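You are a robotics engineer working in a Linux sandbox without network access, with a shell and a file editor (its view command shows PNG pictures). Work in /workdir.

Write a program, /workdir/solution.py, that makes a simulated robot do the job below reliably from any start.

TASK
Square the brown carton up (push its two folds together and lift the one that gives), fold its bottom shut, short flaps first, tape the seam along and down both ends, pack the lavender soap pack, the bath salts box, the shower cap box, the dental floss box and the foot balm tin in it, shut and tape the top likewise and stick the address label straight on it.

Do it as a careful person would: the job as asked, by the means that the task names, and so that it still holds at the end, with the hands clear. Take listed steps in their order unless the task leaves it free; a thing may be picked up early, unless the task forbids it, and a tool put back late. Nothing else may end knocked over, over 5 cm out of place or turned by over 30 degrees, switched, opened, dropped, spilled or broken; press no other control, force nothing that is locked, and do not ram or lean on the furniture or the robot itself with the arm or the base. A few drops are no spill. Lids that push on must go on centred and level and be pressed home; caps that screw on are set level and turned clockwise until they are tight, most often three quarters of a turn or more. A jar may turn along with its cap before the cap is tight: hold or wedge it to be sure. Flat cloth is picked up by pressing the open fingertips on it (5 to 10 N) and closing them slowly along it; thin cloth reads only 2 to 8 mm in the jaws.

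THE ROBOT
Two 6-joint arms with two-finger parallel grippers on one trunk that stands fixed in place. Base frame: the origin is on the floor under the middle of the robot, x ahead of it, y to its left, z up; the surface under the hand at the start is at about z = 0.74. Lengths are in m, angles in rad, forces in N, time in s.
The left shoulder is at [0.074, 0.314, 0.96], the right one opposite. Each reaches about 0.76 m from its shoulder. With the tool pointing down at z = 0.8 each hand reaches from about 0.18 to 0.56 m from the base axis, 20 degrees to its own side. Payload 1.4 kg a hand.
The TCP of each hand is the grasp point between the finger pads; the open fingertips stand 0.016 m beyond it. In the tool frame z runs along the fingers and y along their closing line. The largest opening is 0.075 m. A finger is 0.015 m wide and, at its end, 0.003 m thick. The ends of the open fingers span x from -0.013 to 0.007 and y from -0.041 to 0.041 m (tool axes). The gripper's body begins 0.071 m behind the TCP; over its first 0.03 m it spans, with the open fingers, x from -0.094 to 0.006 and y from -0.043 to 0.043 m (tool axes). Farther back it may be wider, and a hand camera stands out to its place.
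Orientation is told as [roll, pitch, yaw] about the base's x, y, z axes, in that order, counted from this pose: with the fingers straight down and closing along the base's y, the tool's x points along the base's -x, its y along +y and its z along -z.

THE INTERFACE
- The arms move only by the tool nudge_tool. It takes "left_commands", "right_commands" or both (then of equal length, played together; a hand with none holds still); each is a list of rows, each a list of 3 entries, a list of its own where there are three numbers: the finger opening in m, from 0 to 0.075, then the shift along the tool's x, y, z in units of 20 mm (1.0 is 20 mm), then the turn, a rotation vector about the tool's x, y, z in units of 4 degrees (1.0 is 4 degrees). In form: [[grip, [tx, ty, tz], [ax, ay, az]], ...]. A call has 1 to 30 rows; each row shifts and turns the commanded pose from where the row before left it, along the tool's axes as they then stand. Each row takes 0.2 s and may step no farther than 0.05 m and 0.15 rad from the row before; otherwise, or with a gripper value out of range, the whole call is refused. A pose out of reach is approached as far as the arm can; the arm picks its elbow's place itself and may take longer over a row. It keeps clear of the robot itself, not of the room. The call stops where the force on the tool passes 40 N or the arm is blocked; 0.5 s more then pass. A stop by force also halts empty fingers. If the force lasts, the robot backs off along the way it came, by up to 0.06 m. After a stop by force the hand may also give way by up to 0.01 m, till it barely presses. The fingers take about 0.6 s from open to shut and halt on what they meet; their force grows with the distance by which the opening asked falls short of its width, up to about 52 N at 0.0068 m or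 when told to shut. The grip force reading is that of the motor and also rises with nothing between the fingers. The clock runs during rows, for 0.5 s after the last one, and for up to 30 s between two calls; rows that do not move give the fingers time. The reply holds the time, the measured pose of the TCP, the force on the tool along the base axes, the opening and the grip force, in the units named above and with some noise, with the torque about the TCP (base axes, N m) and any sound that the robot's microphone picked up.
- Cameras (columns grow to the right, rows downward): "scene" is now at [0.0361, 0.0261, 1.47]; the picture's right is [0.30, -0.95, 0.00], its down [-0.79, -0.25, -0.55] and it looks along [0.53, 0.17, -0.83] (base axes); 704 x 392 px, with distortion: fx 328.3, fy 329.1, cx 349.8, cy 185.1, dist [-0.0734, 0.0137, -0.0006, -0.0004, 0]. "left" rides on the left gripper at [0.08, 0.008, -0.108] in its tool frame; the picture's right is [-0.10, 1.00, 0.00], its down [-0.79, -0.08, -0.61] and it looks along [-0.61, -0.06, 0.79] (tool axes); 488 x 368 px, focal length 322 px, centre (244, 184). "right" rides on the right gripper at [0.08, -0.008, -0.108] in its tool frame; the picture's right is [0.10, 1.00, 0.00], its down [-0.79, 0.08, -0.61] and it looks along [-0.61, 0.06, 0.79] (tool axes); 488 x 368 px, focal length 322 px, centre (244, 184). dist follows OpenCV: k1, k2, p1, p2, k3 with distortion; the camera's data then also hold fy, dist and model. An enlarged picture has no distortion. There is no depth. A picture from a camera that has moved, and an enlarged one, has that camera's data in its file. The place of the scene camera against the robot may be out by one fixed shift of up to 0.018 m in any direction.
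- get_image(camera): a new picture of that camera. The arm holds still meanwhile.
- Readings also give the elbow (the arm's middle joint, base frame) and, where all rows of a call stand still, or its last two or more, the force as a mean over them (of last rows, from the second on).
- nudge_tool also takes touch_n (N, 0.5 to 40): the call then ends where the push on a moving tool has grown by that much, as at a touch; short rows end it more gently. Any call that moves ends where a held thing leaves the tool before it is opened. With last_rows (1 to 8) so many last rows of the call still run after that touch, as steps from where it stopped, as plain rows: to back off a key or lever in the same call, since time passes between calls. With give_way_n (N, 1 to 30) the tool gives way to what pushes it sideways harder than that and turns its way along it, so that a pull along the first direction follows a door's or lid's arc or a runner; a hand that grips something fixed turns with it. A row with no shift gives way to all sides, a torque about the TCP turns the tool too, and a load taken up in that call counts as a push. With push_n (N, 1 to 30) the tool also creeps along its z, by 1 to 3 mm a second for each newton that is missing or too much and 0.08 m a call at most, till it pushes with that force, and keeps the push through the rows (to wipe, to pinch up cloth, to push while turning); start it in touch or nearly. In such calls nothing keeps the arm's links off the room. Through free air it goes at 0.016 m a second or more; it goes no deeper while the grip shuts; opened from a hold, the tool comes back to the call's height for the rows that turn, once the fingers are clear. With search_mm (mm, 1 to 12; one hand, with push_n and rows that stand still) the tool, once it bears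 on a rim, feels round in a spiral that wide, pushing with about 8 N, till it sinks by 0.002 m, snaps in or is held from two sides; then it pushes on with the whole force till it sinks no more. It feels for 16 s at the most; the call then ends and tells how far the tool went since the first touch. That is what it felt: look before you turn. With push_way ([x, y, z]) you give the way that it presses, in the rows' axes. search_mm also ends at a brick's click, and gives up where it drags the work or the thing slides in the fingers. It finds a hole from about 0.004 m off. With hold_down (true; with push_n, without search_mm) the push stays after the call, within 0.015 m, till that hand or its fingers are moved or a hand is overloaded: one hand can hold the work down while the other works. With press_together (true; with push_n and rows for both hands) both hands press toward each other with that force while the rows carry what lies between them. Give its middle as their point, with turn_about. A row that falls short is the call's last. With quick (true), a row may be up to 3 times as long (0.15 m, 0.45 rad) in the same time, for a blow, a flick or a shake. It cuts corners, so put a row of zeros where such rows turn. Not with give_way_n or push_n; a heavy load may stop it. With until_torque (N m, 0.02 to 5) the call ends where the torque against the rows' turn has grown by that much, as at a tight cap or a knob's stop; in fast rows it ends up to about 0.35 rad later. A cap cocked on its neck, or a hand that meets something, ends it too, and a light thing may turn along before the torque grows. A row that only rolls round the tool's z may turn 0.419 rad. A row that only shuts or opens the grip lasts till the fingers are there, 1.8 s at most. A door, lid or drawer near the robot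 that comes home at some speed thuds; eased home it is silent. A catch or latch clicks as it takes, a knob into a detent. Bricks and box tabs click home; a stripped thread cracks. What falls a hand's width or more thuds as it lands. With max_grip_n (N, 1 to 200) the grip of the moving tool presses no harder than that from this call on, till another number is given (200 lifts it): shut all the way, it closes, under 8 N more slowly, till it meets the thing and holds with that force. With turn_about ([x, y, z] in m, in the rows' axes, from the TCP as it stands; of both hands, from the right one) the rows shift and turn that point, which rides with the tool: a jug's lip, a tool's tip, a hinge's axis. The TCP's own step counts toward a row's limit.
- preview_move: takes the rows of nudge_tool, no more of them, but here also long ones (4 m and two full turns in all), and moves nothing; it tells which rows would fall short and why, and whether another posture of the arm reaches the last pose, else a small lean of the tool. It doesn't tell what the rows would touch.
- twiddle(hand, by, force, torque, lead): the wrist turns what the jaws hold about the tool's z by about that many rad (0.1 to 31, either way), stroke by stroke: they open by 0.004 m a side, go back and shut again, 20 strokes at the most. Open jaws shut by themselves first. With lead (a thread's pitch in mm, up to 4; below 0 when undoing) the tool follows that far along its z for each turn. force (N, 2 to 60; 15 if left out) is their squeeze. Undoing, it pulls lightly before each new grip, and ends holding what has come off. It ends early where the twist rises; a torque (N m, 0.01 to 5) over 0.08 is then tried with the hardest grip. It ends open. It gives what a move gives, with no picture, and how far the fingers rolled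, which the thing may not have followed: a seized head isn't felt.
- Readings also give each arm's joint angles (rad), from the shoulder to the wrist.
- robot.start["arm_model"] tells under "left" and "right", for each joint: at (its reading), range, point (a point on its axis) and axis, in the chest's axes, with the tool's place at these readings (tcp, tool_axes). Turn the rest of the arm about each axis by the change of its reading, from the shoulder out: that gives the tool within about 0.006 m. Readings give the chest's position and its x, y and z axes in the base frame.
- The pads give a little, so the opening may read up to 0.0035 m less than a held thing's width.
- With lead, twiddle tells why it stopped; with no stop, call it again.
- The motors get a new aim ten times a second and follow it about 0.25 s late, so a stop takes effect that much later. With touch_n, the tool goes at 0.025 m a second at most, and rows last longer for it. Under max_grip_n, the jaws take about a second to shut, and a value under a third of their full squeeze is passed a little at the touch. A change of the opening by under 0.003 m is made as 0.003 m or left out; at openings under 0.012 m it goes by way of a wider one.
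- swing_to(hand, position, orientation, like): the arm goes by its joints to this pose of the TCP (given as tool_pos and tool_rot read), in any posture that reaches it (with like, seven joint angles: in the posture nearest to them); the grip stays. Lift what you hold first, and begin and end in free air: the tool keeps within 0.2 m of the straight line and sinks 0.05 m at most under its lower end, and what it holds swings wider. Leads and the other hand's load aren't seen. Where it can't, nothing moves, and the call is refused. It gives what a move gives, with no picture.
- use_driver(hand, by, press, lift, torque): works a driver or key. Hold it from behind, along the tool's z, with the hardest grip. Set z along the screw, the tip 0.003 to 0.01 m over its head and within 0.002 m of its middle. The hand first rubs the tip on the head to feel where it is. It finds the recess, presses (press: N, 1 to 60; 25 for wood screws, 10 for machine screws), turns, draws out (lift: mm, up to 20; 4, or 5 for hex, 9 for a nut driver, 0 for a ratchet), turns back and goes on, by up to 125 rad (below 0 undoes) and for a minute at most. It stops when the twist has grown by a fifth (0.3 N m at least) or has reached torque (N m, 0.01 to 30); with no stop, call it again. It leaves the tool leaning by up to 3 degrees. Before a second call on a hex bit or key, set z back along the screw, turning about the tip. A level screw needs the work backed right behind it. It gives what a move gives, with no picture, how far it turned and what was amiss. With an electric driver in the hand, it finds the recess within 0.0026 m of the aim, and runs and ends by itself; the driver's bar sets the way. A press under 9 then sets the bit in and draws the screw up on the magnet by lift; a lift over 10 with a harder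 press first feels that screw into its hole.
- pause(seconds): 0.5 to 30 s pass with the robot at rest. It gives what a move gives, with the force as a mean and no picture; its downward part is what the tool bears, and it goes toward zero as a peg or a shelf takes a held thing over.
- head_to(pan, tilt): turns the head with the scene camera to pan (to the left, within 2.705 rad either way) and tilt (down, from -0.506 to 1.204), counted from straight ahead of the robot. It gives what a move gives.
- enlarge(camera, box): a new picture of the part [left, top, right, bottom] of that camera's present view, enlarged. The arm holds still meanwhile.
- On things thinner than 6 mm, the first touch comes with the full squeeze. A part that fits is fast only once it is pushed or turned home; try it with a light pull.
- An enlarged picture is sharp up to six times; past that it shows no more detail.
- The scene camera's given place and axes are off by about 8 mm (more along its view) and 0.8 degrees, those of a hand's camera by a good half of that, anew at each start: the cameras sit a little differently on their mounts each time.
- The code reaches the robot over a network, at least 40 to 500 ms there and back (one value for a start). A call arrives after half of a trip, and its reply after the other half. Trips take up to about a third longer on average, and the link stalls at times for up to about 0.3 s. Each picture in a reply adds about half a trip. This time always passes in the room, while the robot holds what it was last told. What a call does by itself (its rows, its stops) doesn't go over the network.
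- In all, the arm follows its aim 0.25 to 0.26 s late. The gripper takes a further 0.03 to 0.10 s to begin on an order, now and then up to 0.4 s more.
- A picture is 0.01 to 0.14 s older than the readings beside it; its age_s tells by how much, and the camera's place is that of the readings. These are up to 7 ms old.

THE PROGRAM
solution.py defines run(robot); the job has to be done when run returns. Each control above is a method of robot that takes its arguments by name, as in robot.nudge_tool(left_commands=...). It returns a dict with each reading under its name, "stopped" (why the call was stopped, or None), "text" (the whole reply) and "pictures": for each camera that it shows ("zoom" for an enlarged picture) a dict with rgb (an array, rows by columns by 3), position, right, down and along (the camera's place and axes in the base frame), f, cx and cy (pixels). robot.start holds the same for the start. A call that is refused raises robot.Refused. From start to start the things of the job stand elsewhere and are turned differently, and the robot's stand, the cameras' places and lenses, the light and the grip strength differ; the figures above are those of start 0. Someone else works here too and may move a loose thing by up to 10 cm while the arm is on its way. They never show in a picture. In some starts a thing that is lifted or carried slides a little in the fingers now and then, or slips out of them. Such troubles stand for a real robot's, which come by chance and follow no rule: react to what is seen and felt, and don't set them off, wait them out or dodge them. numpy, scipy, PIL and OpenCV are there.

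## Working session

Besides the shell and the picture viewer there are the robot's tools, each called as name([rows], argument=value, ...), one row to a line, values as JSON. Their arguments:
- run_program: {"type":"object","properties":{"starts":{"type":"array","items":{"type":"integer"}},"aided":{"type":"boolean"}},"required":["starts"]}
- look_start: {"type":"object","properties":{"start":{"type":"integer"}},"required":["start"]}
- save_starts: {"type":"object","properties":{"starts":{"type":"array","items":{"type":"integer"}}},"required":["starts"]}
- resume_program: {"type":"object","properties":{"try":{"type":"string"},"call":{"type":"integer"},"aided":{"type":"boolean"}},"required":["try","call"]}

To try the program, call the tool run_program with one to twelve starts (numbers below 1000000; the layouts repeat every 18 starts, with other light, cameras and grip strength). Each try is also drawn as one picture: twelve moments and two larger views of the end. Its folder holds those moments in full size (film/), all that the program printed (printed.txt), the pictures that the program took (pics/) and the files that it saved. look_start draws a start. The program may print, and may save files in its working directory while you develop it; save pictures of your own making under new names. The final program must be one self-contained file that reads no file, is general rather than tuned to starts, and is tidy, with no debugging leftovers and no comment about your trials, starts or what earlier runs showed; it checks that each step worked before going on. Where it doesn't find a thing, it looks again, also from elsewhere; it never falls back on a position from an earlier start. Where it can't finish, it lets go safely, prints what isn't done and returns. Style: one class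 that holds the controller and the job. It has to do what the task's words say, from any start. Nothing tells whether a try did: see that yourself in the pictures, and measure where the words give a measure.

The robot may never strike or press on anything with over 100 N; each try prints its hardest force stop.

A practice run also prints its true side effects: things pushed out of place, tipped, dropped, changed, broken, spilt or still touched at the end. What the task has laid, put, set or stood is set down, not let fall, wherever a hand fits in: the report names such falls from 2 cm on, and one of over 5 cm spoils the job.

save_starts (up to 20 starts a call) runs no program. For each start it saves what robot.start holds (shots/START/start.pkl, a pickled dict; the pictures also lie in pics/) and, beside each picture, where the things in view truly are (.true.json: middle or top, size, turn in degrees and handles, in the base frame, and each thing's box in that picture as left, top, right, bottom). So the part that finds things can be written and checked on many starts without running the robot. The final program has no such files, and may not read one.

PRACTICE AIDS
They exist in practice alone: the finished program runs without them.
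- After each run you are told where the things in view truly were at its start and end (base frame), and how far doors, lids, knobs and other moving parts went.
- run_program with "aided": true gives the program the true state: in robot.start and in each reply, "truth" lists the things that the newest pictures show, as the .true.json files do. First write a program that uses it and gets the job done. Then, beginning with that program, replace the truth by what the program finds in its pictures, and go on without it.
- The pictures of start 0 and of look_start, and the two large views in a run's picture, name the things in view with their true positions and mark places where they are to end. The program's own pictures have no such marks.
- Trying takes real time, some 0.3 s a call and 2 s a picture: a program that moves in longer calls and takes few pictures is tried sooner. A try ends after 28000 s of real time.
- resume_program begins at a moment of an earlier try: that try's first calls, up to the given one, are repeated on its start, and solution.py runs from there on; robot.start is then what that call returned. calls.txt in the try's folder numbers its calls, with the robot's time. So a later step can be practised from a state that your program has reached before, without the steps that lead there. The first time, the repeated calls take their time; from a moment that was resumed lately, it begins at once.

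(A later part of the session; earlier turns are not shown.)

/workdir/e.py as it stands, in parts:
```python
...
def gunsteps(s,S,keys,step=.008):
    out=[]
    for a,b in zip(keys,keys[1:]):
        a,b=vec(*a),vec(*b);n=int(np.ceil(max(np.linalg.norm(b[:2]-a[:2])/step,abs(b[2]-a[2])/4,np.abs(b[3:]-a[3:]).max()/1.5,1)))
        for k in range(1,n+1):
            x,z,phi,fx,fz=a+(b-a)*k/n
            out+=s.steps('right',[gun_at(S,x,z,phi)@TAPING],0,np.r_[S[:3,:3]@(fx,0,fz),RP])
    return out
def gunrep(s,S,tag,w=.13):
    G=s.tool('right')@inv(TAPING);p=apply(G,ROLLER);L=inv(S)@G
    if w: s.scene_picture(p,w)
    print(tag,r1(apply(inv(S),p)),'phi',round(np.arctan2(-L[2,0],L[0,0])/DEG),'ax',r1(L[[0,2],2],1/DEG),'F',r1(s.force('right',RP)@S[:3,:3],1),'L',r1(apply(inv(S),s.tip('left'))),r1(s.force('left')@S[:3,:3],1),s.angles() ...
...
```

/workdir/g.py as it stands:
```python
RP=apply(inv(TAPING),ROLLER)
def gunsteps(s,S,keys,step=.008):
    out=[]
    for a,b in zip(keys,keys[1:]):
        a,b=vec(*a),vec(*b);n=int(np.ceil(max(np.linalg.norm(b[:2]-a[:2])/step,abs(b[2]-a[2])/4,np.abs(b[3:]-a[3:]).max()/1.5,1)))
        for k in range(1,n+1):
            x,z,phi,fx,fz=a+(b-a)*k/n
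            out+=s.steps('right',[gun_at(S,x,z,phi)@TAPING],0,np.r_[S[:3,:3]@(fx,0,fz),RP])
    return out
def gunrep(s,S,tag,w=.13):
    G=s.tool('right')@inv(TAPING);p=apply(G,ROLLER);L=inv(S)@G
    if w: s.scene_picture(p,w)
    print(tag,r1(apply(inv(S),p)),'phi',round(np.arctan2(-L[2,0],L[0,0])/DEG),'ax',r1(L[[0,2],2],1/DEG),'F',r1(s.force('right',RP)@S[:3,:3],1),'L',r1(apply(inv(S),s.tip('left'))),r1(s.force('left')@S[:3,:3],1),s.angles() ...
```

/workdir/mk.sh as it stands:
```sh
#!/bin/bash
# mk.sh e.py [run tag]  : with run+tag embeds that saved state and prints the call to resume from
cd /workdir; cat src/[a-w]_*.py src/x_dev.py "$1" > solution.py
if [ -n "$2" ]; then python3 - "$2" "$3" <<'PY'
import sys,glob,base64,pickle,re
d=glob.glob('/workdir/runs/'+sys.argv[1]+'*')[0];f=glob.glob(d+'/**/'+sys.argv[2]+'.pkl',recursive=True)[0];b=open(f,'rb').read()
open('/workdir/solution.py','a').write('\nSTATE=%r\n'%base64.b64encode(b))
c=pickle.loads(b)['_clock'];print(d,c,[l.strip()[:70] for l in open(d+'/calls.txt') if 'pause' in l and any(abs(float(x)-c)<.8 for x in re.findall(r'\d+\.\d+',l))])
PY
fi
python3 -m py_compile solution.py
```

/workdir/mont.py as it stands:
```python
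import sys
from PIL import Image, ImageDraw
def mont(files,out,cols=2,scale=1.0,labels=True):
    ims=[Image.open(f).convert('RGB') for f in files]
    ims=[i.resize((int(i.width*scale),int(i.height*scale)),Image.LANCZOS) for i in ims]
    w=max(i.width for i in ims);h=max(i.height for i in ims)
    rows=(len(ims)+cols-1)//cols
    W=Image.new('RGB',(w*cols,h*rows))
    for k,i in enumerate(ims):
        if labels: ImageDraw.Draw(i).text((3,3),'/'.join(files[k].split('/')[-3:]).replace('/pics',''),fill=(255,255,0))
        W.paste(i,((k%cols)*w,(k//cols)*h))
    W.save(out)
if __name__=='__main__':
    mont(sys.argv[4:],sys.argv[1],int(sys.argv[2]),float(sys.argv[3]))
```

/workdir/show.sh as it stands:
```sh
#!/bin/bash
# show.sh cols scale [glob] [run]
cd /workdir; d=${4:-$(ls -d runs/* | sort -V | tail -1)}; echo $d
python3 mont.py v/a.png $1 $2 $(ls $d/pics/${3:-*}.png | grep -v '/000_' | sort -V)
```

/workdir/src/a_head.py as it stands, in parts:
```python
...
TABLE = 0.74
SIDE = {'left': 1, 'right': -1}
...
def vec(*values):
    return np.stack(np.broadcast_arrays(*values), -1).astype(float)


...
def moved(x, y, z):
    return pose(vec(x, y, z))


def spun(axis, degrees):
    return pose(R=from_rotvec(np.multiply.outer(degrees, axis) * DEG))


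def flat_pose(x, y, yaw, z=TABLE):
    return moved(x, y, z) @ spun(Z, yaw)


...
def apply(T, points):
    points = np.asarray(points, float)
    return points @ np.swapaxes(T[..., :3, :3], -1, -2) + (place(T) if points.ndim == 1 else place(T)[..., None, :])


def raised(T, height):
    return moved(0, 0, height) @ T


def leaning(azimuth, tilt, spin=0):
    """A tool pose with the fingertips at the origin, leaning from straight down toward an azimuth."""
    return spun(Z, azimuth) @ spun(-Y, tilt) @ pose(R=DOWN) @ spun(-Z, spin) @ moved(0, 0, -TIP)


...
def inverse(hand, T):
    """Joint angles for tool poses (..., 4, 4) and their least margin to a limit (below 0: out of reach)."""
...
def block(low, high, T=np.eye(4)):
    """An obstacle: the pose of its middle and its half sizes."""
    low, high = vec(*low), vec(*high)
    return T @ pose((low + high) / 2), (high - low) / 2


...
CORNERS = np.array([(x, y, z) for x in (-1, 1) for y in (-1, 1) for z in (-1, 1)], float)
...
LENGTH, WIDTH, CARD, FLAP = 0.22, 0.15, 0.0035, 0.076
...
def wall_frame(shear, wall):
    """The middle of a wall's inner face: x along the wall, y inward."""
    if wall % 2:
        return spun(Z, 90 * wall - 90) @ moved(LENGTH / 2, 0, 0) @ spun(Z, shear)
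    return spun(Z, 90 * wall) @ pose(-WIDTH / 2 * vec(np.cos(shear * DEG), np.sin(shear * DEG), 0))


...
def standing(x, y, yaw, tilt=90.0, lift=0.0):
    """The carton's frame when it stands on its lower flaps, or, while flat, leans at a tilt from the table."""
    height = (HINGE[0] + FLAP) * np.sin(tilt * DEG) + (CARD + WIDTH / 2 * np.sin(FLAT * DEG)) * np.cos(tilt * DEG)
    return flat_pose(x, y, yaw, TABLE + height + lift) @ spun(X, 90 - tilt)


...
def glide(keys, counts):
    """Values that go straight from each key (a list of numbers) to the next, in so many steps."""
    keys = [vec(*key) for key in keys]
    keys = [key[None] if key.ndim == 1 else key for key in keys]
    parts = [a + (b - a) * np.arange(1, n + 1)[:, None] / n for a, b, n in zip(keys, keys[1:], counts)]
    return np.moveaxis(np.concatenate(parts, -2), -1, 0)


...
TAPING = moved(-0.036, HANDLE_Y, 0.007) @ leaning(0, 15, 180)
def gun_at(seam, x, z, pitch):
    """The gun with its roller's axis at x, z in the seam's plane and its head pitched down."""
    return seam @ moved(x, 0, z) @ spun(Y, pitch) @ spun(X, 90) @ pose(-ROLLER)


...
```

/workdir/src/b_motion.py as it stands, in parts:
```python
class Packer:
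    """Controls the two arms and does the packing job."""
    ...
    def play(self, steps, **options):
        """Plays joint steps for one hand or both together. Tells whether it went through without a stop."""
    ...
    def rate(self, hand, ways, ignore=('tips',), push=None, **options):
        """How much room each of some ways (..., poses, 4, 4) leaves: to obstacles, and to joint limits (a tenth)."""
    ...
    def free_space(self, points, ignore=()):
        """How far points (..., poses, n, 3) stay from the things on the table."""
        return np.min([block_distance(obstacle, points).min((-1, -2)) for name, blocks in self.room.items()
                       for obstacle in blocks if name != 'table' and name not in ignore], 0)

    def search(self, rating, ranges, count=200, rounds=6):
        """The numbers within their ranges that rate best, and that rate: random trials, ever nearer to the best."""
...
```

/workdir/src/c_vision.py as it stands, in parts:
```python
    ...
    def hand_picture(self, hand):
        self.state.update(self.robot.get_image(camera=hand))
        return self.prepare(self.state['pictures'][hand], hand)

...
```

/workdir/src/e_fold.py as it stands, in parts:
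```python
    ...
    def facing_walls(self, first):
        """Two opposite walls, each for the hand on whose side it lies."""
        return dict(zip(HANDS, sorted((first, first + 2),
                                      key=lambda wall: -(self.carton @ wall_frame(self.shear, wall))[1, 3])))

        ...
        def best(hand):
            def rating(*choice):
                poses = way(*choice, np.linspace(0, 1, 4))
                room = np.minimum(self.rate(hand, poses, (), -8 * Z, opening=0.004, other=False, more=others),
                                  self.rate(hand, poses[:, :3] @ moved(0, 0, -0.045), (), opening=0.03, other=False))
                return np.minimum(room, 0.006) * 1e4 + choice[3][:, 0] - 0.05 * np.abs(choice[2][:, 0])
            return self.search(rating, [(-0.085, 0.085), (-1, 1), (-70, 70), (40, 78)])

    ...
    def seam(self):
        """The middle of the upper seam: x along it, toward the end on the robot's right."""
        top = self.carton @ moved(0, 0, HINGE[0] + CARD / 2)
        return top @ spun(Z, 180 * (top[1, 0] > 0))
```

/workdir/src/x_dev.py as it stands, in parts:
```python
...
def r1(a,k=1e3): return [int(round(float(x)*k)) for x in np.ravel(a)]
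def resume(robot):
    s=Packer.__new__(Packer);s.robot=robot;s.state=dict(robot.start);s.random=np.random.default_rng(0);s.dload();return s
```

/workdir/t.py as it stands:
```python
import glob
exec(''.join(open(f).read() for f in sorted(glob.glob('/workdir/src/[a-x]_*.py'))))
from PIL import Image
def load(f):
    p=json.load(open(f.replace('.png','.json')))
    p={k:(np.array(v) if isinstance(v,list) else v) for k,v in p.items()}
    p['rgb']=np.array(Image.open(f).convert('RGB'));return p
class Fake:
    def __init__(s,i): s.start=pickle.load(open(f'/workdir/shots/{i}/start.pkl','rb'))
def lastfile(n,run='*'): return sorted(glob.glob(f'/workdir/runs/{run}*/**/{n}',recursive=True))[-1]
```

resume_program(try="056_start7", call=114, aided=true)

```text
start 7: the program ran to its end; ended at 286 s after 19 calls; force stops 0; side effects: pc carton back bottom is still touched; pc carton front bottom is still touched; pc gun is still touched; picture: runs/057_start7/film.png
truly, at the start (base frame, m): brown carton middle [0.426, 0.039, 0.742], turned -92.0 degrees; lavender soap pack middle [0.353, 0.226, 0.754], turned 92.0 degrees; brown carton inside top [0.381, 0.041, 0.818], turned -92.0 degrees; bath salts box middle [0.33, 0.336, 0.759], turned 92.0 degrees; shower cap box middle [0.433, 0.288, 0.751], turned -112.0 degrees; dental floss box middle [0.385, 0.445, 0.75], turned 28.0 degrees; foot balm tin middle [0.248, 0.269, 0.752], turned 164.0 degrees; address label middle [0.635, -0.202, 0.815], turned -69.0 degrees; blue tape gun middle [0.433, -0.408, 0.769], turned -7.0 degrees; brown carton left bottom flap middle [0.342, 0.078, 0.748], turned to 0.0 degrees (shut 90.0, open 0.0); brown carton right bottom flap middle [0.333, -0.142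, 0.744], turned to -0.0 degrees (shut 90.0, open 0.0); brown carton left wall middle [0.427, 0.074, 0.748], turned to 2.0 degrees (shut 90.0, open 0.0); brown carton front bottom flap middle [0.337, 0.043, 0.742], turned to 0.0 degrees (shut 90.0, open 0.0); brown carton right wall middle [0.418, -0.146, 0.744], turned to 2.0 degrees (shut 90.0, open 0.0); brown carton back bottom flap middle [0.331, -0.107, 0.751], turned to 0.0 degrees (shut 90.0, open 0.0); brown carton back wall middle [0.419, -0.111, 0.751], turned to 178.0 degrees (shut 90.0, open 0.0)
truly, at the end (base frame, m): brown carton middle [0.489, -0.002, 0.866], turned 124.0 degrees; lavender soap pack middle [0.353, 0.226, 0.754], turned 92.0 degrees; brown carton inside top [0.426, -0.045, 0.911], turned 124.0 degrees; bath salts box middle [0.33, 0.336, 0.759], turned 92.0 degrees; shower cap box middle [0.433, 0.288, 0.751], turned -112.0 degrees; dental floss box middle [0.385, 0.445, 0.75], turned 28.0 degrees; foot balm tin middle [0.248, 0.269, 0.752], turned 164.0 degrees; address label middle [0.635, -0.202, 0.815], turned -69.0 degrees; brown carton right bottom flap middle [0.382, 0.017, 0.91], turned to 94.8 degrees (shut 90.0, open 0.0); blue tape gun middle [0.438, -0.062, 1.112], turned -57.0 degrees; brown carton right wall middle [0.362, 0.049, 0.866], turned to 88.4 degrees (shut 90.0, open 0.0); brown carton back bottom flap middle [0.392, -0.064, 0.917], turned to 90.5 degrees (shut 90.0, open 0.0); brown carton front bottom flap middle [0.458, -0.024, 0.917], turned to 90.6 degrees (shut 90.0, open 0.0); brown carton back wall middle [0.36, -0.086, 0.866], turned to 91.6 degrees (shut 90.0, open 0.0); brown carton left bottom flap middle [0.467, -0.104, 0.909], turned to 96.2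 degrees (shut 90.0, open 0.0); brown carton right top flap middle [0.362, 0.048, 0.782], turned to 1.2 degrees (shut 90.0, open 0.0)
truly, parts that move: brown carton left bottom flap turns from 90 (shut) to 0 (open) degrees: 0 at the start, 0 to 96.4 on the way, 96.2 at the end; brown carton right bottom flap turns from 90 (shut) to 0 (open) degrees: -0 at the start, -0 to 94.9 on the way, 94.8 at the end; brown carton left wall turns from 90 (shut) to 0 (open) degrees: 2 at the start, 2 to 89.7 on the way, 88.5 at the end; brown carton front bottom flap turns from 90 (shut) to 0 (open) degrees: 0 at the start, -0.9 to 90.6 on the way, 90.6 at the end; brown carton right wall turns from 90 (shut) to 0 (open) degrees: 2 at the start, 2 to 89.7 on the way, 88.4 at the end; brown carton back bottom flap turns from 90 (shut) to 0 (open) degrees: 0 at the start, -23.5 to 90.5 on the way, 90.5 at the end; brown carton back wall turns from 90 (shut) to 0 (open) degrees: 178 at the start, 90.3 to 178 on the way, 91.6 at the end; brown carton right top flap turns from 90 (shut) to 0 (open) degrees: 1.2 at the start, 1.2 to 1.2 on the way, 1.2 at the end
0 [(0, -63), (15, -6), (30, -9), (45, -12)]
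180 [(0, -83), (15, -80), (30, -80), (45, -82)]
shut l[73,6,47]F[2,1,17]w35.2 r[-268,226,-33]F[0,-1,-1]w21.9 BBF=90.5 C[489,-3,866]y126t90 FBF=90.5 LBF=96.2 RBF=94.7 RTF=1.2 RW=88.3 
wall [120, -5, -58] phi 93 ax [0, 1] F [5, 0, 0] L [-73, -6, -4] [-2, -1, 17] BBF=90.5 C[489,-3,866]y126t90 FBF=90.6 LBF=96.2 RBF=94.7 RTF=1.2 RW=88.3  
corner [126, -61, -41] phi 65 ax [-6, 12] F [5, 2, -2] L [-73, -6, -4] [-2, -1, 17] BBF=90.5 C[489,-3,866]y126t90 FBF=90.6 LBF=96.2 RBF=94.7 RTF=1.2 RW=88.3  
top [114, -77, -29] phi 58 ax [-11, 12] F [10, 1, -1] L [-74, -7, -4] [-3, -1, 17] BBF=90.5 C[487,-4,866]y124t90 FBF=90.6 LBF=96.2 RBF=94.7 RTF=1.2 RW=88.4  
up [33, -6, 36] phi 67 ax [0, 2] F [1, 2, -3] L [-74, -5, -4] [-3, 0, 17] BBF=90.5 C[489,-2,866]y124t90 FBF=90.6 LBF=96.2 RBF=94.8 RTF=1.2 RW=88.4
```

```bash
cd /workdir && ls runs/057_start7/pics && ./show.sh 4 0.8
```

```text
154_zoom.json
154_zoom.png
155_left.json
155_left.png
158_zoom.json
158_zoom.png
159_left.json
159_left.png
162_zoom.json
162_zoom.png
163_left.json
163_left.png
166_zoom.json
166_zoom.png
167_left.json
167_left.png
169_zoom.json
169_zoom.png
170_left.json
170_left.png
runs/057_start7
```

View /workdir/v/a.png

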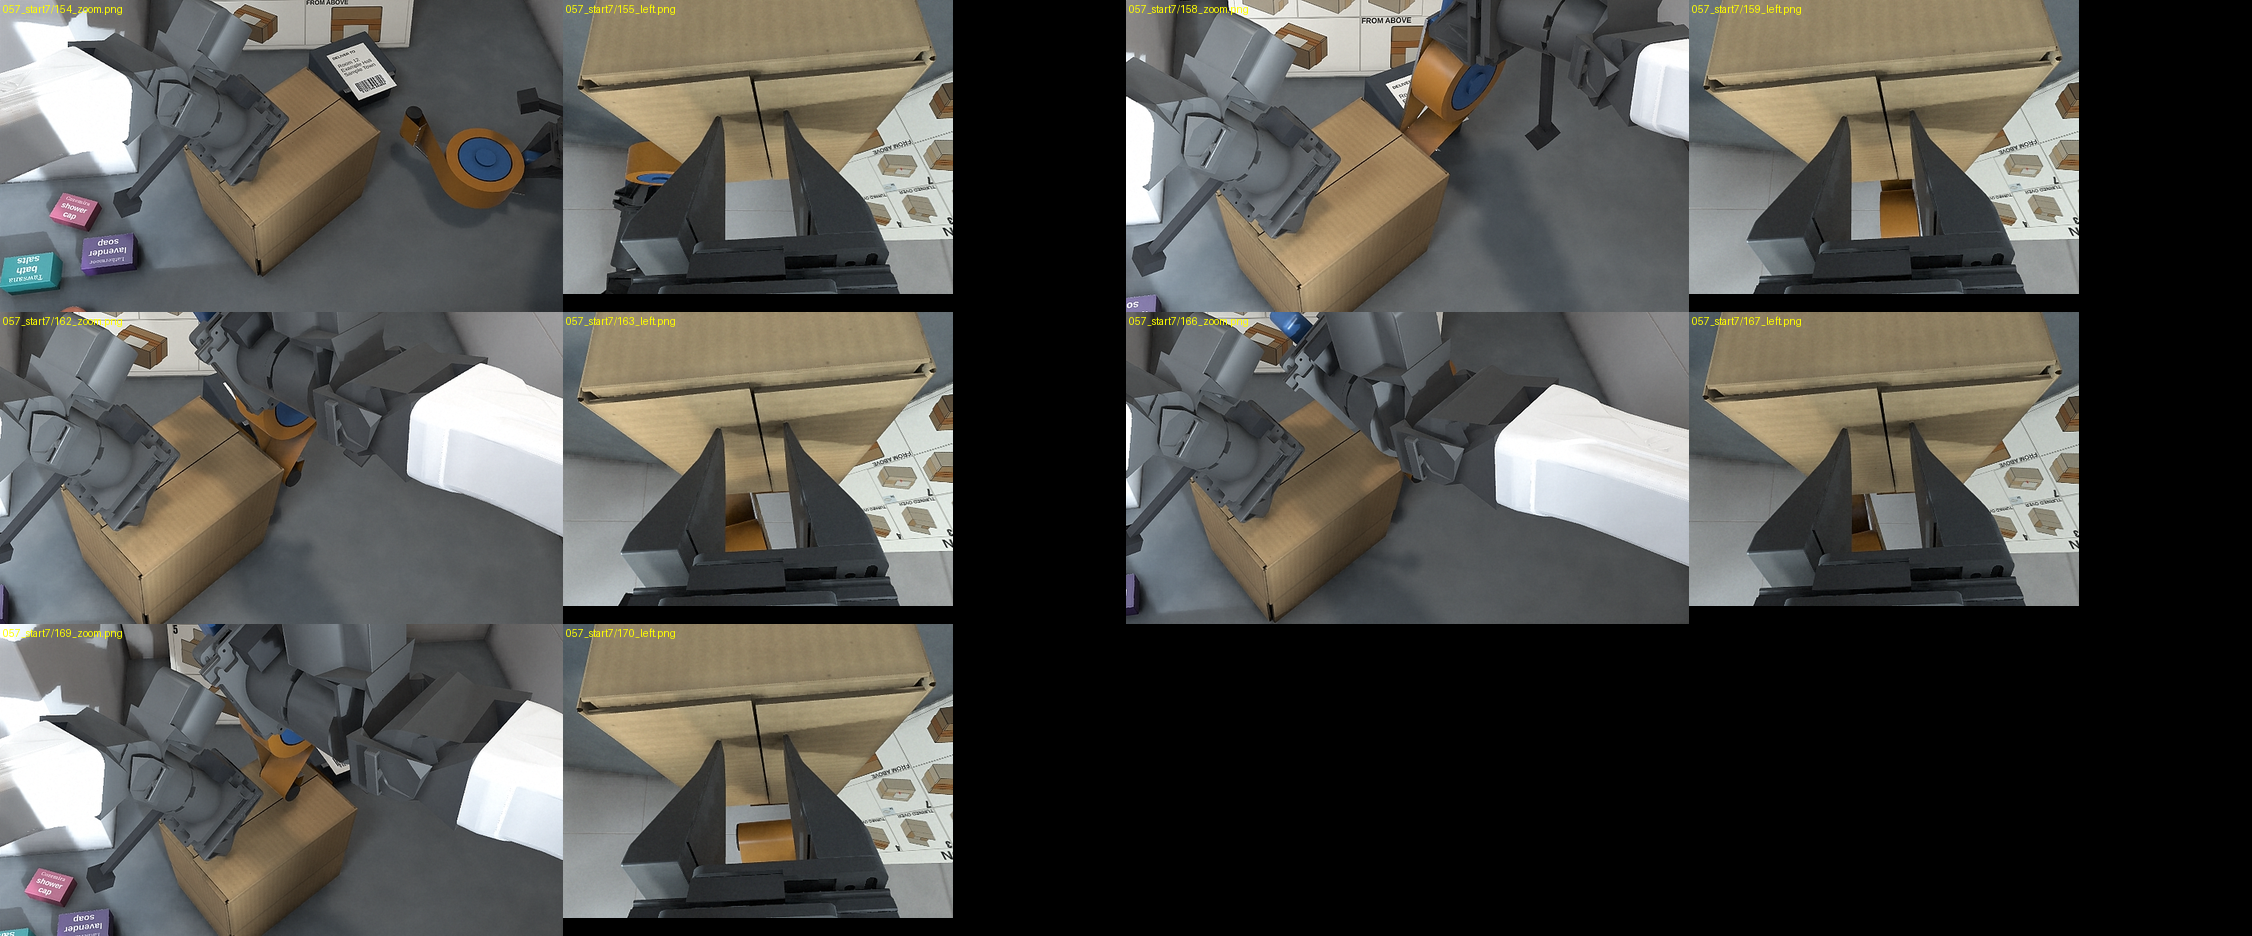

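```bash
cd /workdir
cat g.py > e.py; cat >> e.py <<'E'
def run(robot):
    s=resume(robot);S=s.seam()
    def go(keys,tag,w=0):
        s.play({'right':gunsteps(s,S,keys,.005)});gunrep(s,S,tag,w)
    go([(.1255,-.05,92,-5,0),(.1255,-.025,92,-5,0)],'w1')
    go([(.1255,-.025,92,-5,0),(.1255,0,92,-5,0)],'w2')
    go([(.1255,0,92,-5,0),(.1255,0.005,92,-1,0),(.123,.014,88,0,0),(.112,.02,80,0,0),(.102,.016,74,0,0)],'over')
    go([(.102,.016,74,0,0),(.102,.012,74,0,0),(.102,.012,74,0,-8)],'press',.12)
    go([(.102,.012,74,0,-8),(.06,.012,68,0,-8)],'top1',.12)
    go([(.06,.012,68,0,-8),(.02,.012,68,0,-8)],'top2',.12)
    go([(.02,.012,68,0,-8),(.02,.012,68,0,0),(.02,.04,68,0,0)],'up',.12);s.hand_picture('left');s.hand_picture('right')
E
./mk.sh e.py 057 wall && python3 dry.py 7
```

```text
/workdir/runs/057_start7 276.9 ['124 276.9 s pause']
dry ok 7 calls ['!cmdgap [12, 900, 113] go 1208']
```

resume_program(try="057_start7", call=124, aided=true)

```text
start 7: the program ran to its end; ended at 293 s after 13 calls; force stops 0; side effects: pc carton back bottom is still touched; pc carton front bottom is still touched; pc gun is still touched; picture: runs/058_start7/film.png
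truly, at the start (base frame, m): brown carton middle [0.426, 0.039, 0.742], turned -92.0 degrees; lavender soap pack middle [0.353, 0.226, 0.754], turned 92.0 degrees; brown carton inside top [0.381, 0.041, 0.818], turned -92.0 degrees; bath salts box middle [0.33, 0.336, 0.759], turned 92.0 degrees; shower cap box middle [0.433, 0.288, 0.751], turned -112.0 degrees; dental floss box middle [0.385, 0.445, 0.75], turned 28.0 degrees; foot balm tin middle [0.248, 0.269, 0.752], turned 164.0 degrees; address label middle [0.635, -0.202, 0.815], turned -69.0 degrees; blue tape gun middle [0.433, -0.408, 0.769], turned -7.0 degrees; brown carton left bottom flap middle [0.342, 0.078, 0.748], turned to 0.0 degrees (shut 90.0, open 0.0); brown carton right bottom flap middle [0.333, -0.142, 0.744], turned to -0.0 degrees (shut 90.0, open 0.0); brown carton left wall middle [0.427, 0.074, 0.748], turned to 2.0 degrees (shut 90.0, open 0.0); brown carton front bottom flap middle [0.337, 0.043, 0.742], turned to 0.0 degrees (shut 90.0, open 0.0); brown carton right wall middle [0.418, -0.146, 0.744], turned to 2.0 degrees (shut 90.0, open 0.0); brown carton back bottom flap middle [0.331, -0.107, 0.751], turned to 0.0 degrees (shut 90.0, open 0.0); brown carton back wall middle [0.419, -0.111, 0.751], turned to 178.0 degrees (shut 90.0, open 0.0)
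truly, at the end (base frame, m): brown carton middle [0.49, -0.002, 0.866], turned 126.0 degrees; lavender soap pack middle [0.353, 0.226, 0.754], turned 92.0 degrees; brown carton inside top [0.428, -0.046, 0.911], turned 126.0 degrees; bath salts box middle [0.33, 0.336, 0.759], turned 92.0 degrees; shower cap box middle [0.433, 0.288, 0.751], turned -112.0 degrees; dental floss box middle [0.385, 0.445, 0.75], turned 28.0 degrees; foot balm tin middle [0.248, 0.269, 0.752], turned 164.0 degrees; brown carton right bottom flap middle [0.383, 0.015, 0.91], turned to 94.7 degrees (shut 90.0, open 0.0); blue tape gun middle [0.429, -0.067, 1.091], turned -68.0 degrees; brown carton right wall middle [0.361, 0.046, 0.866], turned to 88.3 degrees (shut 90.0, open 0.0); brown carton back bottom flap middle [0.394, -0.065, 0.917], turned to 90.5 degrees (shut 90.0, open 0.0); brown carton front bottom flap middle [0.459, -0.024, 0.917], turned to 90.6 degrees (shut 90.0, open 0.0); brown carton back wall middle [0.363, -0.088, 0.866], turned to 91.7 degrees (shut 90.0, open 0.0); brown carton left bottom flap middle [0.47, -0.104, 0.909], turned to 96.3 degrees (shut 90.0, open 0.0); brown carton right top flap middle [0.362, 0.046, 0.782], turned to 1.2 degrees (shut 90.0, open 0.0); brown carton back top flap middle [0.363, -0.088, 0.778], turned to 0.3 degrees (shut 90.0, open 0.0)
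truly, parts that move: brown carton left bottom flap turns from 90 (shut) to 0 (open) degrees: 0 at the start, 0 to 96.3 on the way, 96.3 at the end; brown carton right bottom flap turns from 90 (shut) to 0 (open) degrees: -0 at the start, -0 to 94.8 on the way, 94.7 at the end; brown carton left wall turns from 90 (shut) to 0 (open) degrees: 2 at the start, 2 to 2 on the way, 2 at the end; brown carton front bottom flap turns from 90 (shut) to 0 (open) degrees: 0 at the start, 0 to 90.6 on the way, 90.6 at the end; brown carton right wall turns from 90 (shut) to 0 (open) degrees: 2 at the start, 2 to 88.5 on the way, 88.3 at the end; brown carton back bottom flap turns from 90 (shut) to 0 (open) degrees: 0 at the start, 0 to 90.5 on the way, 90.5 at the end; brown carton back wall turns from 90 (shut) to 0 (open) degrees: 178 at the start, 91.5 to 178 on the way, 91.7 at the end; brown carton back top flap turns from 90 (shut) to 0 (open) degrees: 0 at the start, 0 to 1.3 on the way, 0.3 at the end
w1 [119, -7, -38] phi 94 ax [0, 2] F [4, 1, -2] L [-73, -6, -4] [-3, -1, 17] BBF=90.5 BTF=1.3 C[489,-3,866]y126t90 FBF=90.6 LBF=96.2 RBF=94.7 RTF=1.2 RW=88.3  
w2 [119, -7, -14] phi 94 ax [0, 2] F [4, 1, -2] L [-73, -6, -4] [-3, -1, 17] BBF=90.5 BTF=1.3 C[489,-2,866]y126t90 FBF=90.6 LBF=96.2 RBF=94.7 RTF=1.2 RW=88.3  
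over [100, -4, 8] phi 75 ax [0, 1] F [0, 1, -2] L [-73, -6, -4] [-2, -1, 17] BBF=90.5 BTF=1.2 C[489,-2,866]y126t90 FBF=90.6 LBF=96.2 RBF=94.7 RTF=1.2 RW=88.3  
press [99, -6, 1] phi 75 ax [0, 2] F [0, 2, 6] L [-73, -6, -4] [-2, -1, 17] BBF=90.5 C[489,-2,866]y126t90 FBF=90.6 LBF=96.2 RBF=94.7 RTF=1.2 RW=88.3  
top1 [67, -9, 0] phi 68 ax [-1, 2] F [1, 2, 5] L [-73, -6, -4] [-2, -1, 17] BBF=90.5 C[489,-2,866]y126t90 FBF=90.6 LBF=96.2 RBF=94.7 RTF=1.2 RW=88.3  
!cmdgap [12, 900, 113] go 1208
top2 [41, -11, 1] phi 67 ax [-3, 2] F [2, 3, 3] L [-72, -6, -3] [-2, -1, 17] BBF=90.5 C[489,-2,866]y126t90 FBF=90.6 LBF=96.2 RBF=94.7 RTF=1.2 RW=88.3  
up [32, -25, 15] phi 67 ax [-2, 5] F [1, 0, -3] L [-72, -5, -3] [-2, -1, 17] BBF=90.5 C[490,-2,866]y126t90 FBF=90.6 LBF=96.3 RBF=94.7 RTF=1.2 RW=88.3
```

```bash
cd /workdir && ./show.sh 3 0.9
```

```text
runs/058_start7
```

View /workdir/v/a.png

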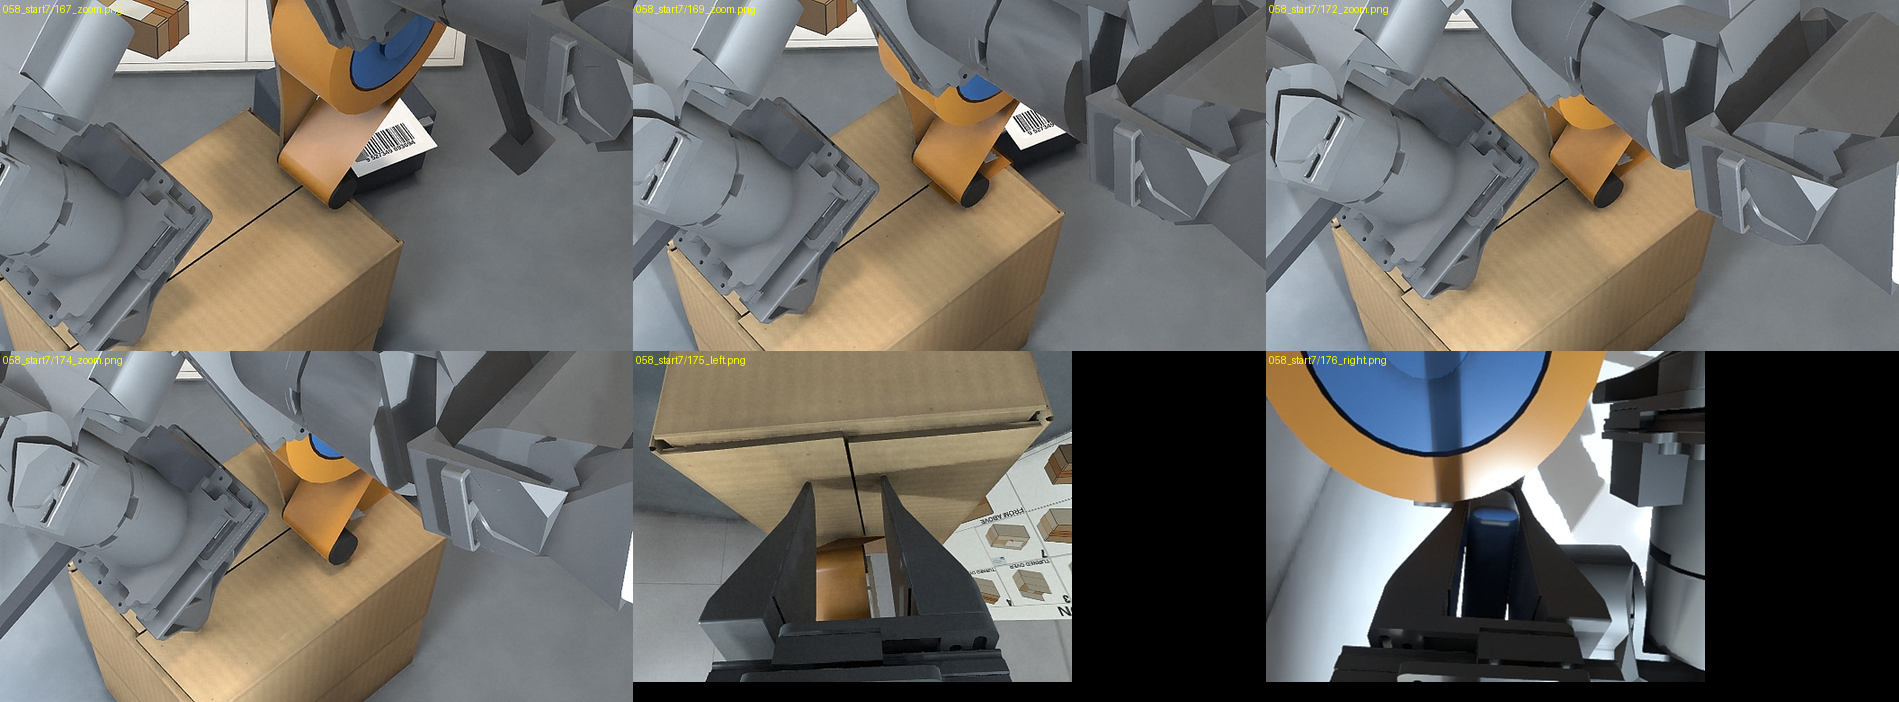

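```bash
cd /workdir
python3 -c "
from PIL import Image
a=Image.open('runs/058_start7/pics/174_zoom.png');print(a.size)
b=Image.open('runs/058_start7/pics/175_left.png');c=Image.open('runs/058_start7/pics/169_zoom.png')
o=Image.new('RGB',(1800,600))
o.paste(a.crop((280,80,500,300)).resize((600,600),Image.LANCZOS),(0,0))
o.paste(b.crop((170,170,330,330)).resize((600,600),Image.LANCZOS),(600,0))
o.paste(c.crop((280,60,500,280)).resize((600,600),Image.LANCZOS),(1200,0));o.save('v/a.png')"; ls runs/058_start7/film
```

```text
(704, 390)
00_257s.png
01_257s.png
02_273s.png
03_273s.png
04_273s.png
05_273s.png
06_290s.png
07_290s.png
08_290s.png
09_290s.png
10_293s.png
11_293s.png
```

View /workdir/v/a.png

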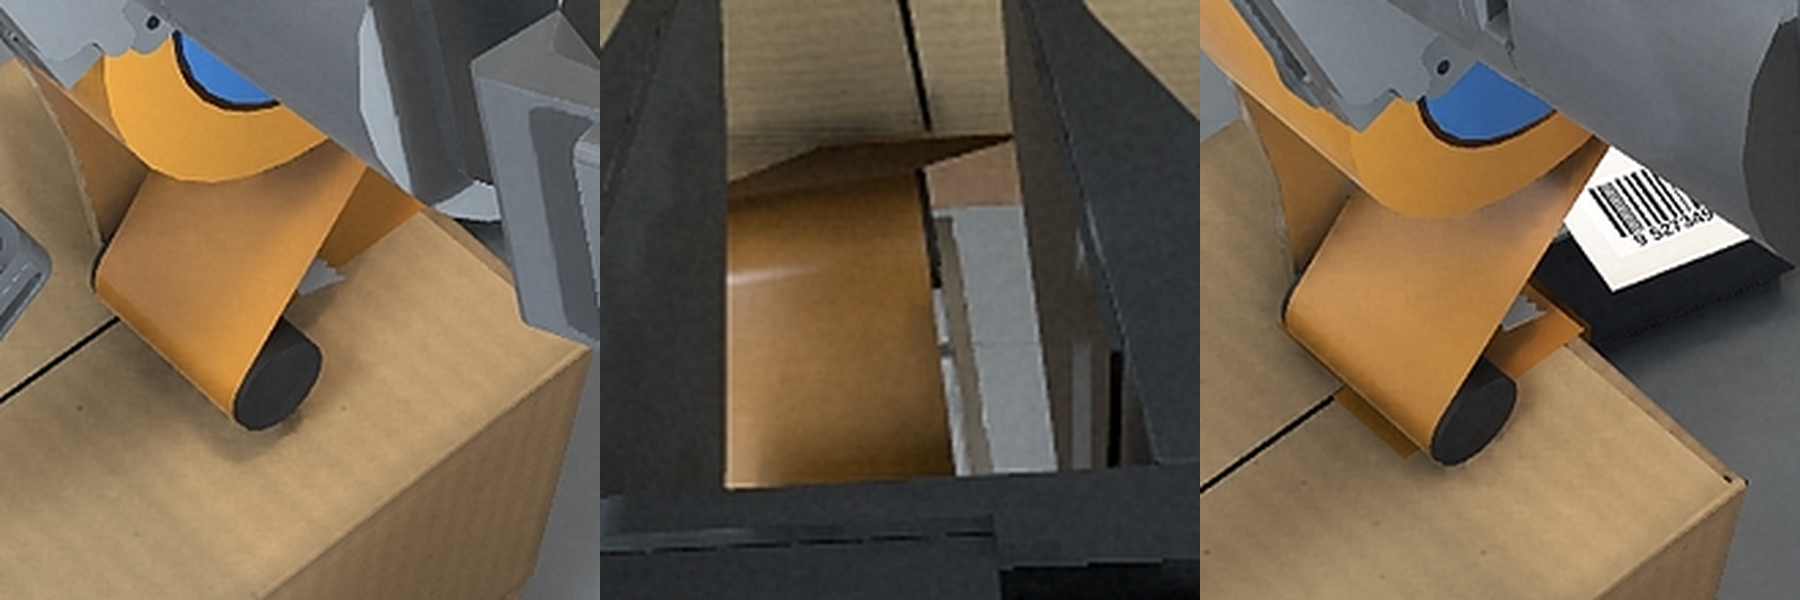

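```bash
cd /workdir && cat > s1.py <<'E'
exec(open('/workdir/t.py').read())
import sys
s=Packer.__new__(Packer);s.random=np.random.default_rng(int(sys.argv[3]) if len(sys.argv)>3 else 0);s.__dict__.update(pickle.load(open(lastfile('gun.pkl','056'),'rb')))
s.room={k:s.room[k] for k in('robot','table','column','wall')};s.opening['left']=.034;s.opening['right']=.022
top=float(sys.argv[1]);psi=float(sys.argv[2])
def rating(x,y,x0,t0,p1,p2,xs,p3,p4,p5,xl,yl,az,tl,sp,parts=False):
    S=flat_pose(x,y,psi,top);box=[block((-.1135,-.0785,-.2),(.1135,.0785,0),S)]
    A=S@moved(x0,0,vec(.06,0))@leaning(0,t0)
    g1=gun_at(S,*glide([(.15,-.05,p1),(.15,-.05,p1),(.1255,0,p1),(.105,.012,p2),(xs,.012,p3)],(1,1,1,2)))@TAPING
    B=S@moved(xl,yl,vec(.03,0))@leaning(az,tl,sp)
    g2=gun_at(S,*glide([(xs,.012,p3),(xs,.012,p3),(-.1135,.012,p4),(-.1255,-.05,p5),(-.1255,-.05,70)],(1,2,1,2)))@TAPING
    qa=inverse('left',A[:,1:])[0];qb=inverse('left',B)[0]
    r=[s.rate('left',A,other=False,more=box),s.rate('right',g1,other=qa),s.rate('left',B,other=False,more=box),s.rate('right',g2,other=qb[:,1:]),s.rate('right',g2[:,:1],other=qb[:,:1])]
    return r if parts else np.min(r,0)
R=[(.3,.5),(-.25,.08),(-.09,-.03),(-20,55),(82,110),(60,100),(-.06,.06),(20,100),(15,55),(10,50),(-.09,.09),(-.06,.06),(-180,180),(0,60),(-180,180)]
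t=time.time();c,r=s.search(rating,R,300,14)
print(top,psi,'rate',r1([r]),'xy',r1(c[:2]),'A',r1(c[2:3]),r1(c[3:6],1),'xs',r1(c[6:7]),r1(c[7:10],1),'B',r1(c[10:12]),r1(c[12:],1),r1(rating(*c[:,None,None],parts=True)),round(time.time()-t))
E
for p in -20 -40 -60 -80 -100 -120; do python3 s1.py .918 $p & python3 s1.py .848 $p; wait; done
```

```text
0.918 -20.0 rate [23] xy [454, -112] A [-79] [50, 90, 87] xs [60] [84, 26, 48] B [-58, 60] [-88, 58, -176] [27, 29, 23, 23, 49] 6
0.848 -20.0 rate [25] xy [495, -61] A [-90] [55, 90, 88] xs [58] [64, 27, 43] B [19, 60] [-63, 55, 55] [26, 28, 27, 25, 25] 6
0.848 -40.0 rate [21] xy [453, -118] A [-88] [54, 107, 64] xs [-40] [96, 33, 43] B [-74, 60] [-78, 49, 161] [26, 21, 21, 21, 26] 6
0.918 -40.0 rate [20] xy [466, -144] A [-78] [53, 103, 67] xs [-14] [72, 26, 48] B [-73, 60] [-72, 45, 174] [25, 20, 20, 20, 41] 7
0.848 -60.0 rate [18] xy [385, -234] A [-89] [50, 92, 94] xs [-39] [92, 52, 49] B [-90, 60] [-59, 53, 149] [28, 23, 18, 18, 38] 7
0.918 -60.0 rate [16] xy [413, -215] A [-86] [42, 110, 69] xs [53] [68, 31, 35] B [-90, 58] [-51, 52, 140] [31, 21, 17, 16, 83] 8
0.848 -80.0 rate [7] xy [301, -181] A [-49] [55, 87, 78] xs [14] [65, 48, 50] B [-84, 60] [-31, 55, 66] [24, 10, 16, 7, 51] 8
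0.918 -80.0 rate [13] xy [305, -193] A [-48] [53, 98, 65] xs [39] [72, 52, 46] B [-83, 60] [-40, 59, 153] [25, 43, 13, 13, 73] 8
0.848 -100.0 rate [23] xy [440, -244] A [-89] [55, 85, 71] xs [-14] [76, 42, 49] B [90, -59] [59, 59, -77] [26, 41, 23, 24, 23] 7
0.918 -100.0 rate [12] xy [418, -237] A [-85] [55, 84, 63] xs [24] [87, 55, 47] B [44, -60] [49, 59, -105] [21, 58, 13, 12, 15] 7
0.848 -120.0 rate [5] xy [342, -235] A [-88] [55, 84, 64] xs [16] [90, 53, 49] B [28, -59] [51, 58, -116] [11, 18, 5, 6, 18] 7
0.918 -120.0 rate [-27] xy [306, -250] A [-54] [55, 83, 72] xs [24] [93, 55, 50] B [-69, -2] [58, 58, -51] [-26, 21, 3, -27, 50] 7
```

```bash
cd /workdir && cat > s2.py <<'E'
exec(open('/workdir/t.py').read())
import sys
s=Packer.__new__(Packer);s.random=np.random.default_rng(0);s.__dict__.update(pickle.load(open(lastfile('long.pkl','056'),'rb')))
s.room={k:s.room[k] for k in('robot','table','column','wall')};s.opening['left']=s.opening['right']=.06
hull=block((-.1135,-.0785,-.1263),(.1135,.0785,.052))
def set_down(x,y,yaw,axis,roll,lift):
    T=flat_pose(x,y,yaw)@spun(axis,roll)
    return raised(T,TABLE+lift-apply(T@hull[0],CORNERS*hull[1])[...,2].min(-1))
x0,y0,psi,first,theta=map(float,sys.argv[1:6]);first=int(first)
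s.carton=standing(x0,y0,psi);s.shear=90.
walls=s.facing_walls(first);axis=(Y,X)[first]
def rating(xm,ym,wm,lm,x1,y1,w1,u,v,bl,al0,al1,br,ar0,ar1,parts=False):
    V=glide([(x0,y0,psi,0,0,al0,ar0),(x0,y0,psi,0,0,al0,ar0),(xm,ym,psi+wm,theta/2,lm,(al0+al1)/2,(ar0+ar1)/2),(x1,y1,psi+w1,theta,0,al1,ar1)],(1,3,3))
    C=set_down(*V[:3],axis,V[3],V[4]);box=[(C@hull[0],hull[1])]
    P={h:C@wall_frame(90,walls[h])@moved(u*SIDE[h],-CARD,v)@spun(X,90)@leaning(b,a) for h,b,a in(('left',bl,V[5]),('right',br,V[6]))}
    q=inverse('right',P['right'])[0]
    r=[s.rate('left',P['left'],other=q,more=box),s.rate('right',P['right'],other=False,more=box),s.free_space(apply(C@hull[0],CORNERS*hull[1]))]
    return r if parts else np.min(r,0)
R=[(.25,.5),(-.2,.15),(-70,70),(.015,.15),(.28,.48),(-.2,.15),(-70,70),(-.02,.02),(-.015,.015)]+[(-270,270),(-30,55),(-30,55)]*2
t=time.time();c,r=s.search(rating,R,300,14)
print(sys.argv[1:],'rate',r1([r]),'mid',r1(c[[0,1,3]]),r1(c[2:3],1),'end',r1(c[4:6]),r1(c[6:7],1),r1(c[9:],1),r1(rating(*c[:,None,None],parts=True)),round(time.time()-t))
E
for a in ".43 -.12 -30 0" ".43 -.12 -30 1" ".42 -.15 -55 1" ".40 -.05 -80 1"; do for t in 180 90; do python3 s2.py $a $t & python3 s2.py $a -$t; wait; done; done
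```

```text
['.43', '-.12', '-30', '0', '-180'] rate [5] mid [369, 121, 147] [55] end [332, 120] [33] [-127, 33, -30, 224, 44, -22] [5, 5, 15] 3
['.43', '-.12', '-30', '0', '180'] rate [3] mid [312, 136, 150] [45] end [448, -104] [29] [-1, -30, 2, 77, -30, 52] [3, 11, 20] 3
['.43', '-.12', '-30', '0', '90'] rate [15] mid [394, 22, 16] [29] end [389, 92] [36] [179, 44, 22, 117, -20, 0] [19, 15, 70] 3
['.43', '-.12', '-30', '0', '-90'] rate [19] mid [476, -168, 36] [9] end [447, -193] [42] [-161, 29, -6, 208, 43, 44] [19, 19, 144] 3
['.43', '-.12', '-30', '1', '180'] rate [-59] mid [325, 149, 29] [-58] end [380, 145] [-48] [-231, -16, 10, -39, 55, -30] [-47, -59, 24] 3
['.43', '-.12', '-30', '1', '-180'] rate [-59] mid [250, -30, 46] [-44] end [363, 137] [-50] [-15, -15, -18, -39, 55, -17] [-54, -59, -5] 3
['.43', '-.12', '-30', '1', '-90'] rate [-57] mid [264, -100, 19] [-56] end [455, -96] [-62] [124, -27, 12, -38, 55, 21] [-22, -57, -15] 3
['.43', '-.12', '-30', '1', '90'] rate [-57] mid [293, -3, 69] [-55] end [390, 150] [-61] [-270, -6, 8, -41, 55, -30] [-48, -57, -15] 3
['.42', '-.15', '-55', '1', '-180'] rate [3] mid [333, -111, 119] [-60] end [325, 140] [0] [97, -27, 50, -44, 52, -21] [3, 3, 21] 3
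['.42', '-.15', '-55', '1', '180'] rate [-13] mid [376, 145, 66] [-18] end [344, 123] [-39] [-264, -23, 29, -75, 55, -27] [-13, -6, 13] 3
['.42', '-.15', '-55', '1', '90'] rate [-22] mid [312, 105, 79] [-28] end [367, -77] [-47] [-11, 23, 19, -54, 41, -24] [-22, -20, 57] 4
['.42', '-.15', '-55', '1', '-90'] rate [24] mid [500, -200, 15] [-51] end [397, -158] [-65] [138, -17, 41, -40, 54, 50] [25, 24, 81] 4
['.40', '-.05', '-80', '1', '-180'] rate [4] mid [332, 150, 127] [-13] end [378, 47] [20] [-202, -6, 54, -270, -25, 29] [5, 4, 39] 3
['.40', '-.05', '-80', '1', '180'] rate [0] mid [275, -63, 74] [-25] end [423, -94] [-32] [-139, 13, -25, -104, 26, -25] [2, 0, 62] 4
['.40', '-.05', '-80', '1', '90'] rate [16] mid [366, -188, 47] [-33] end [450, -200] [0] [-147, 44, -20, -101, 27, 49] [17, 16, 89] 5
['.40', '-.05', '-80', '1', '-90'] rate [25] mid [392, -190, 39] [-22] end [401, -161] [-34] [-243, -11, 25, -32, 33, 24] [25, 27, 71] 5
```

```bash
cd /workdir && cat > s3.py <<'E'
import sys,re
which=sys.argv[1];sys.argv=['x']+sys.argv[2:]
src=open(which).read();exec(src[:src.index('t=time.time()')])
def v2(s,rating,ranges,count,rounds):
    low,high=np.array(ranges,float).T;n=len(low);rng=s.random
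    X_=rng.uniform(0,1,(3*count,n));f=lambda U:np.concatenate([rating(*(low+u*(high-low)).T[...,None]) for u in np.array_split(U,max(1,len(U)//300))])
    r=f(X_);k=np.argsort(-r)[:G];m=X_[k];best=m.copy();br=r[k];sg=np.full((G,n),.18)
    for it in range(rounds):
        g=len(m);per=count//g
        U=np.clip(m[:,None]+sg[:,None]*rng.normal(size=(g,per,n)),0,1);rr=f(U.reshape(-1,n)).reshape(g,per)
        o=np.argsort(-rr,1)[:,:max(3,per//5)];E=np.take_along_axis(U,o[...,None],1);w=np.log(o.shape[1]+.5)-np.log(np.arange(1,o.shape[1]+1));w/=w.sum()
        sg=np.sqrt(.6*sg**2+.4*np.einsum('k,gkn->gn',w,(E-m[:,None])**2))*SH;m=np.einsum('k,gkn->gn',w,E)
        top=rr.max(1);up=top>br;best[up]=E[up,0];br=np.maximum(br,top)
        if it%4==3 and g>1:
            k=np.argsort(-top)[:g//2];m,sg,best,br=m[k],sg[k],best[k],br[k]
    return br.max()
for name in('old',(8,1.0),(8,.93),(4,.95)):
    out=[];t=time.time()
    for seed in range(4):
        s.random=np.random.default_rng(seed)
        if name=='old': out.append(s.search(rating,R,200,14)[1])
        else: G,SH=name;out.append(v2(s,rating,R,160,18))
    print(which,name,r1(out),round((time.time()-t)/4,1))
E
(python3 s3.py s1.py .918 -50; python3 s3.py s2.py .42 -.15 -55 1 90) & (python3 s3.py s2.py .43 -.12 -30 0 -90; python3 s3.py s2.py .43 -.12 -30 0 180; python3 s3.py s1.py .848 -80); wait
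```

```text
s2.py old [19, 18, 19, 17] 3.6
s2.py (8, 1.0) [19, 20, 18, 18] 2.8
s2.py (8, 0.93) [18, 20, 18, 19] 2.5
s2.py (4, 0.95) [18, 20, 19, 20] 2.5
s1.py old [2, 18, 20, 18] 5.8
s1.py (8, 1.0) [20, 19, 21, 21] 4.7
s1.py (8, 0.93) [19, 21, 21, 20] 5.4
s1.py (4, 0.95) [17, 19, 21, 23] 4.8
s2.py old [8, -9, 0, -14] 2.9
s2.py (8, 1.0) [13, 10, 0, -13] 2.7
s2.py (8, 0.93) [13, -4, -1, -1] 2.2
s2.py (4, 0.95) [14, 10, -4, -6] 2.2
s2.py old [-13, 1, 1, -36] 2.4
s2.py (8, 1.0) [-4, -37, 10, -8] 2.5
s2.py (8, 0.93) [-6, -9, 8, -17] 2.0
s2.py (4, 0.95) [-10, -3, 12, -39] 2.3
s1.py old [8, 5, 14, 6] 5.1
s1.py (8, 1.0) [9, 12, 14, 13] 4.0
s1.py (8, 0.93) [10, -30, 15, -15] 4.2
s1.py (4, 0.95) [11, -32, 15, 14] 4.2
```

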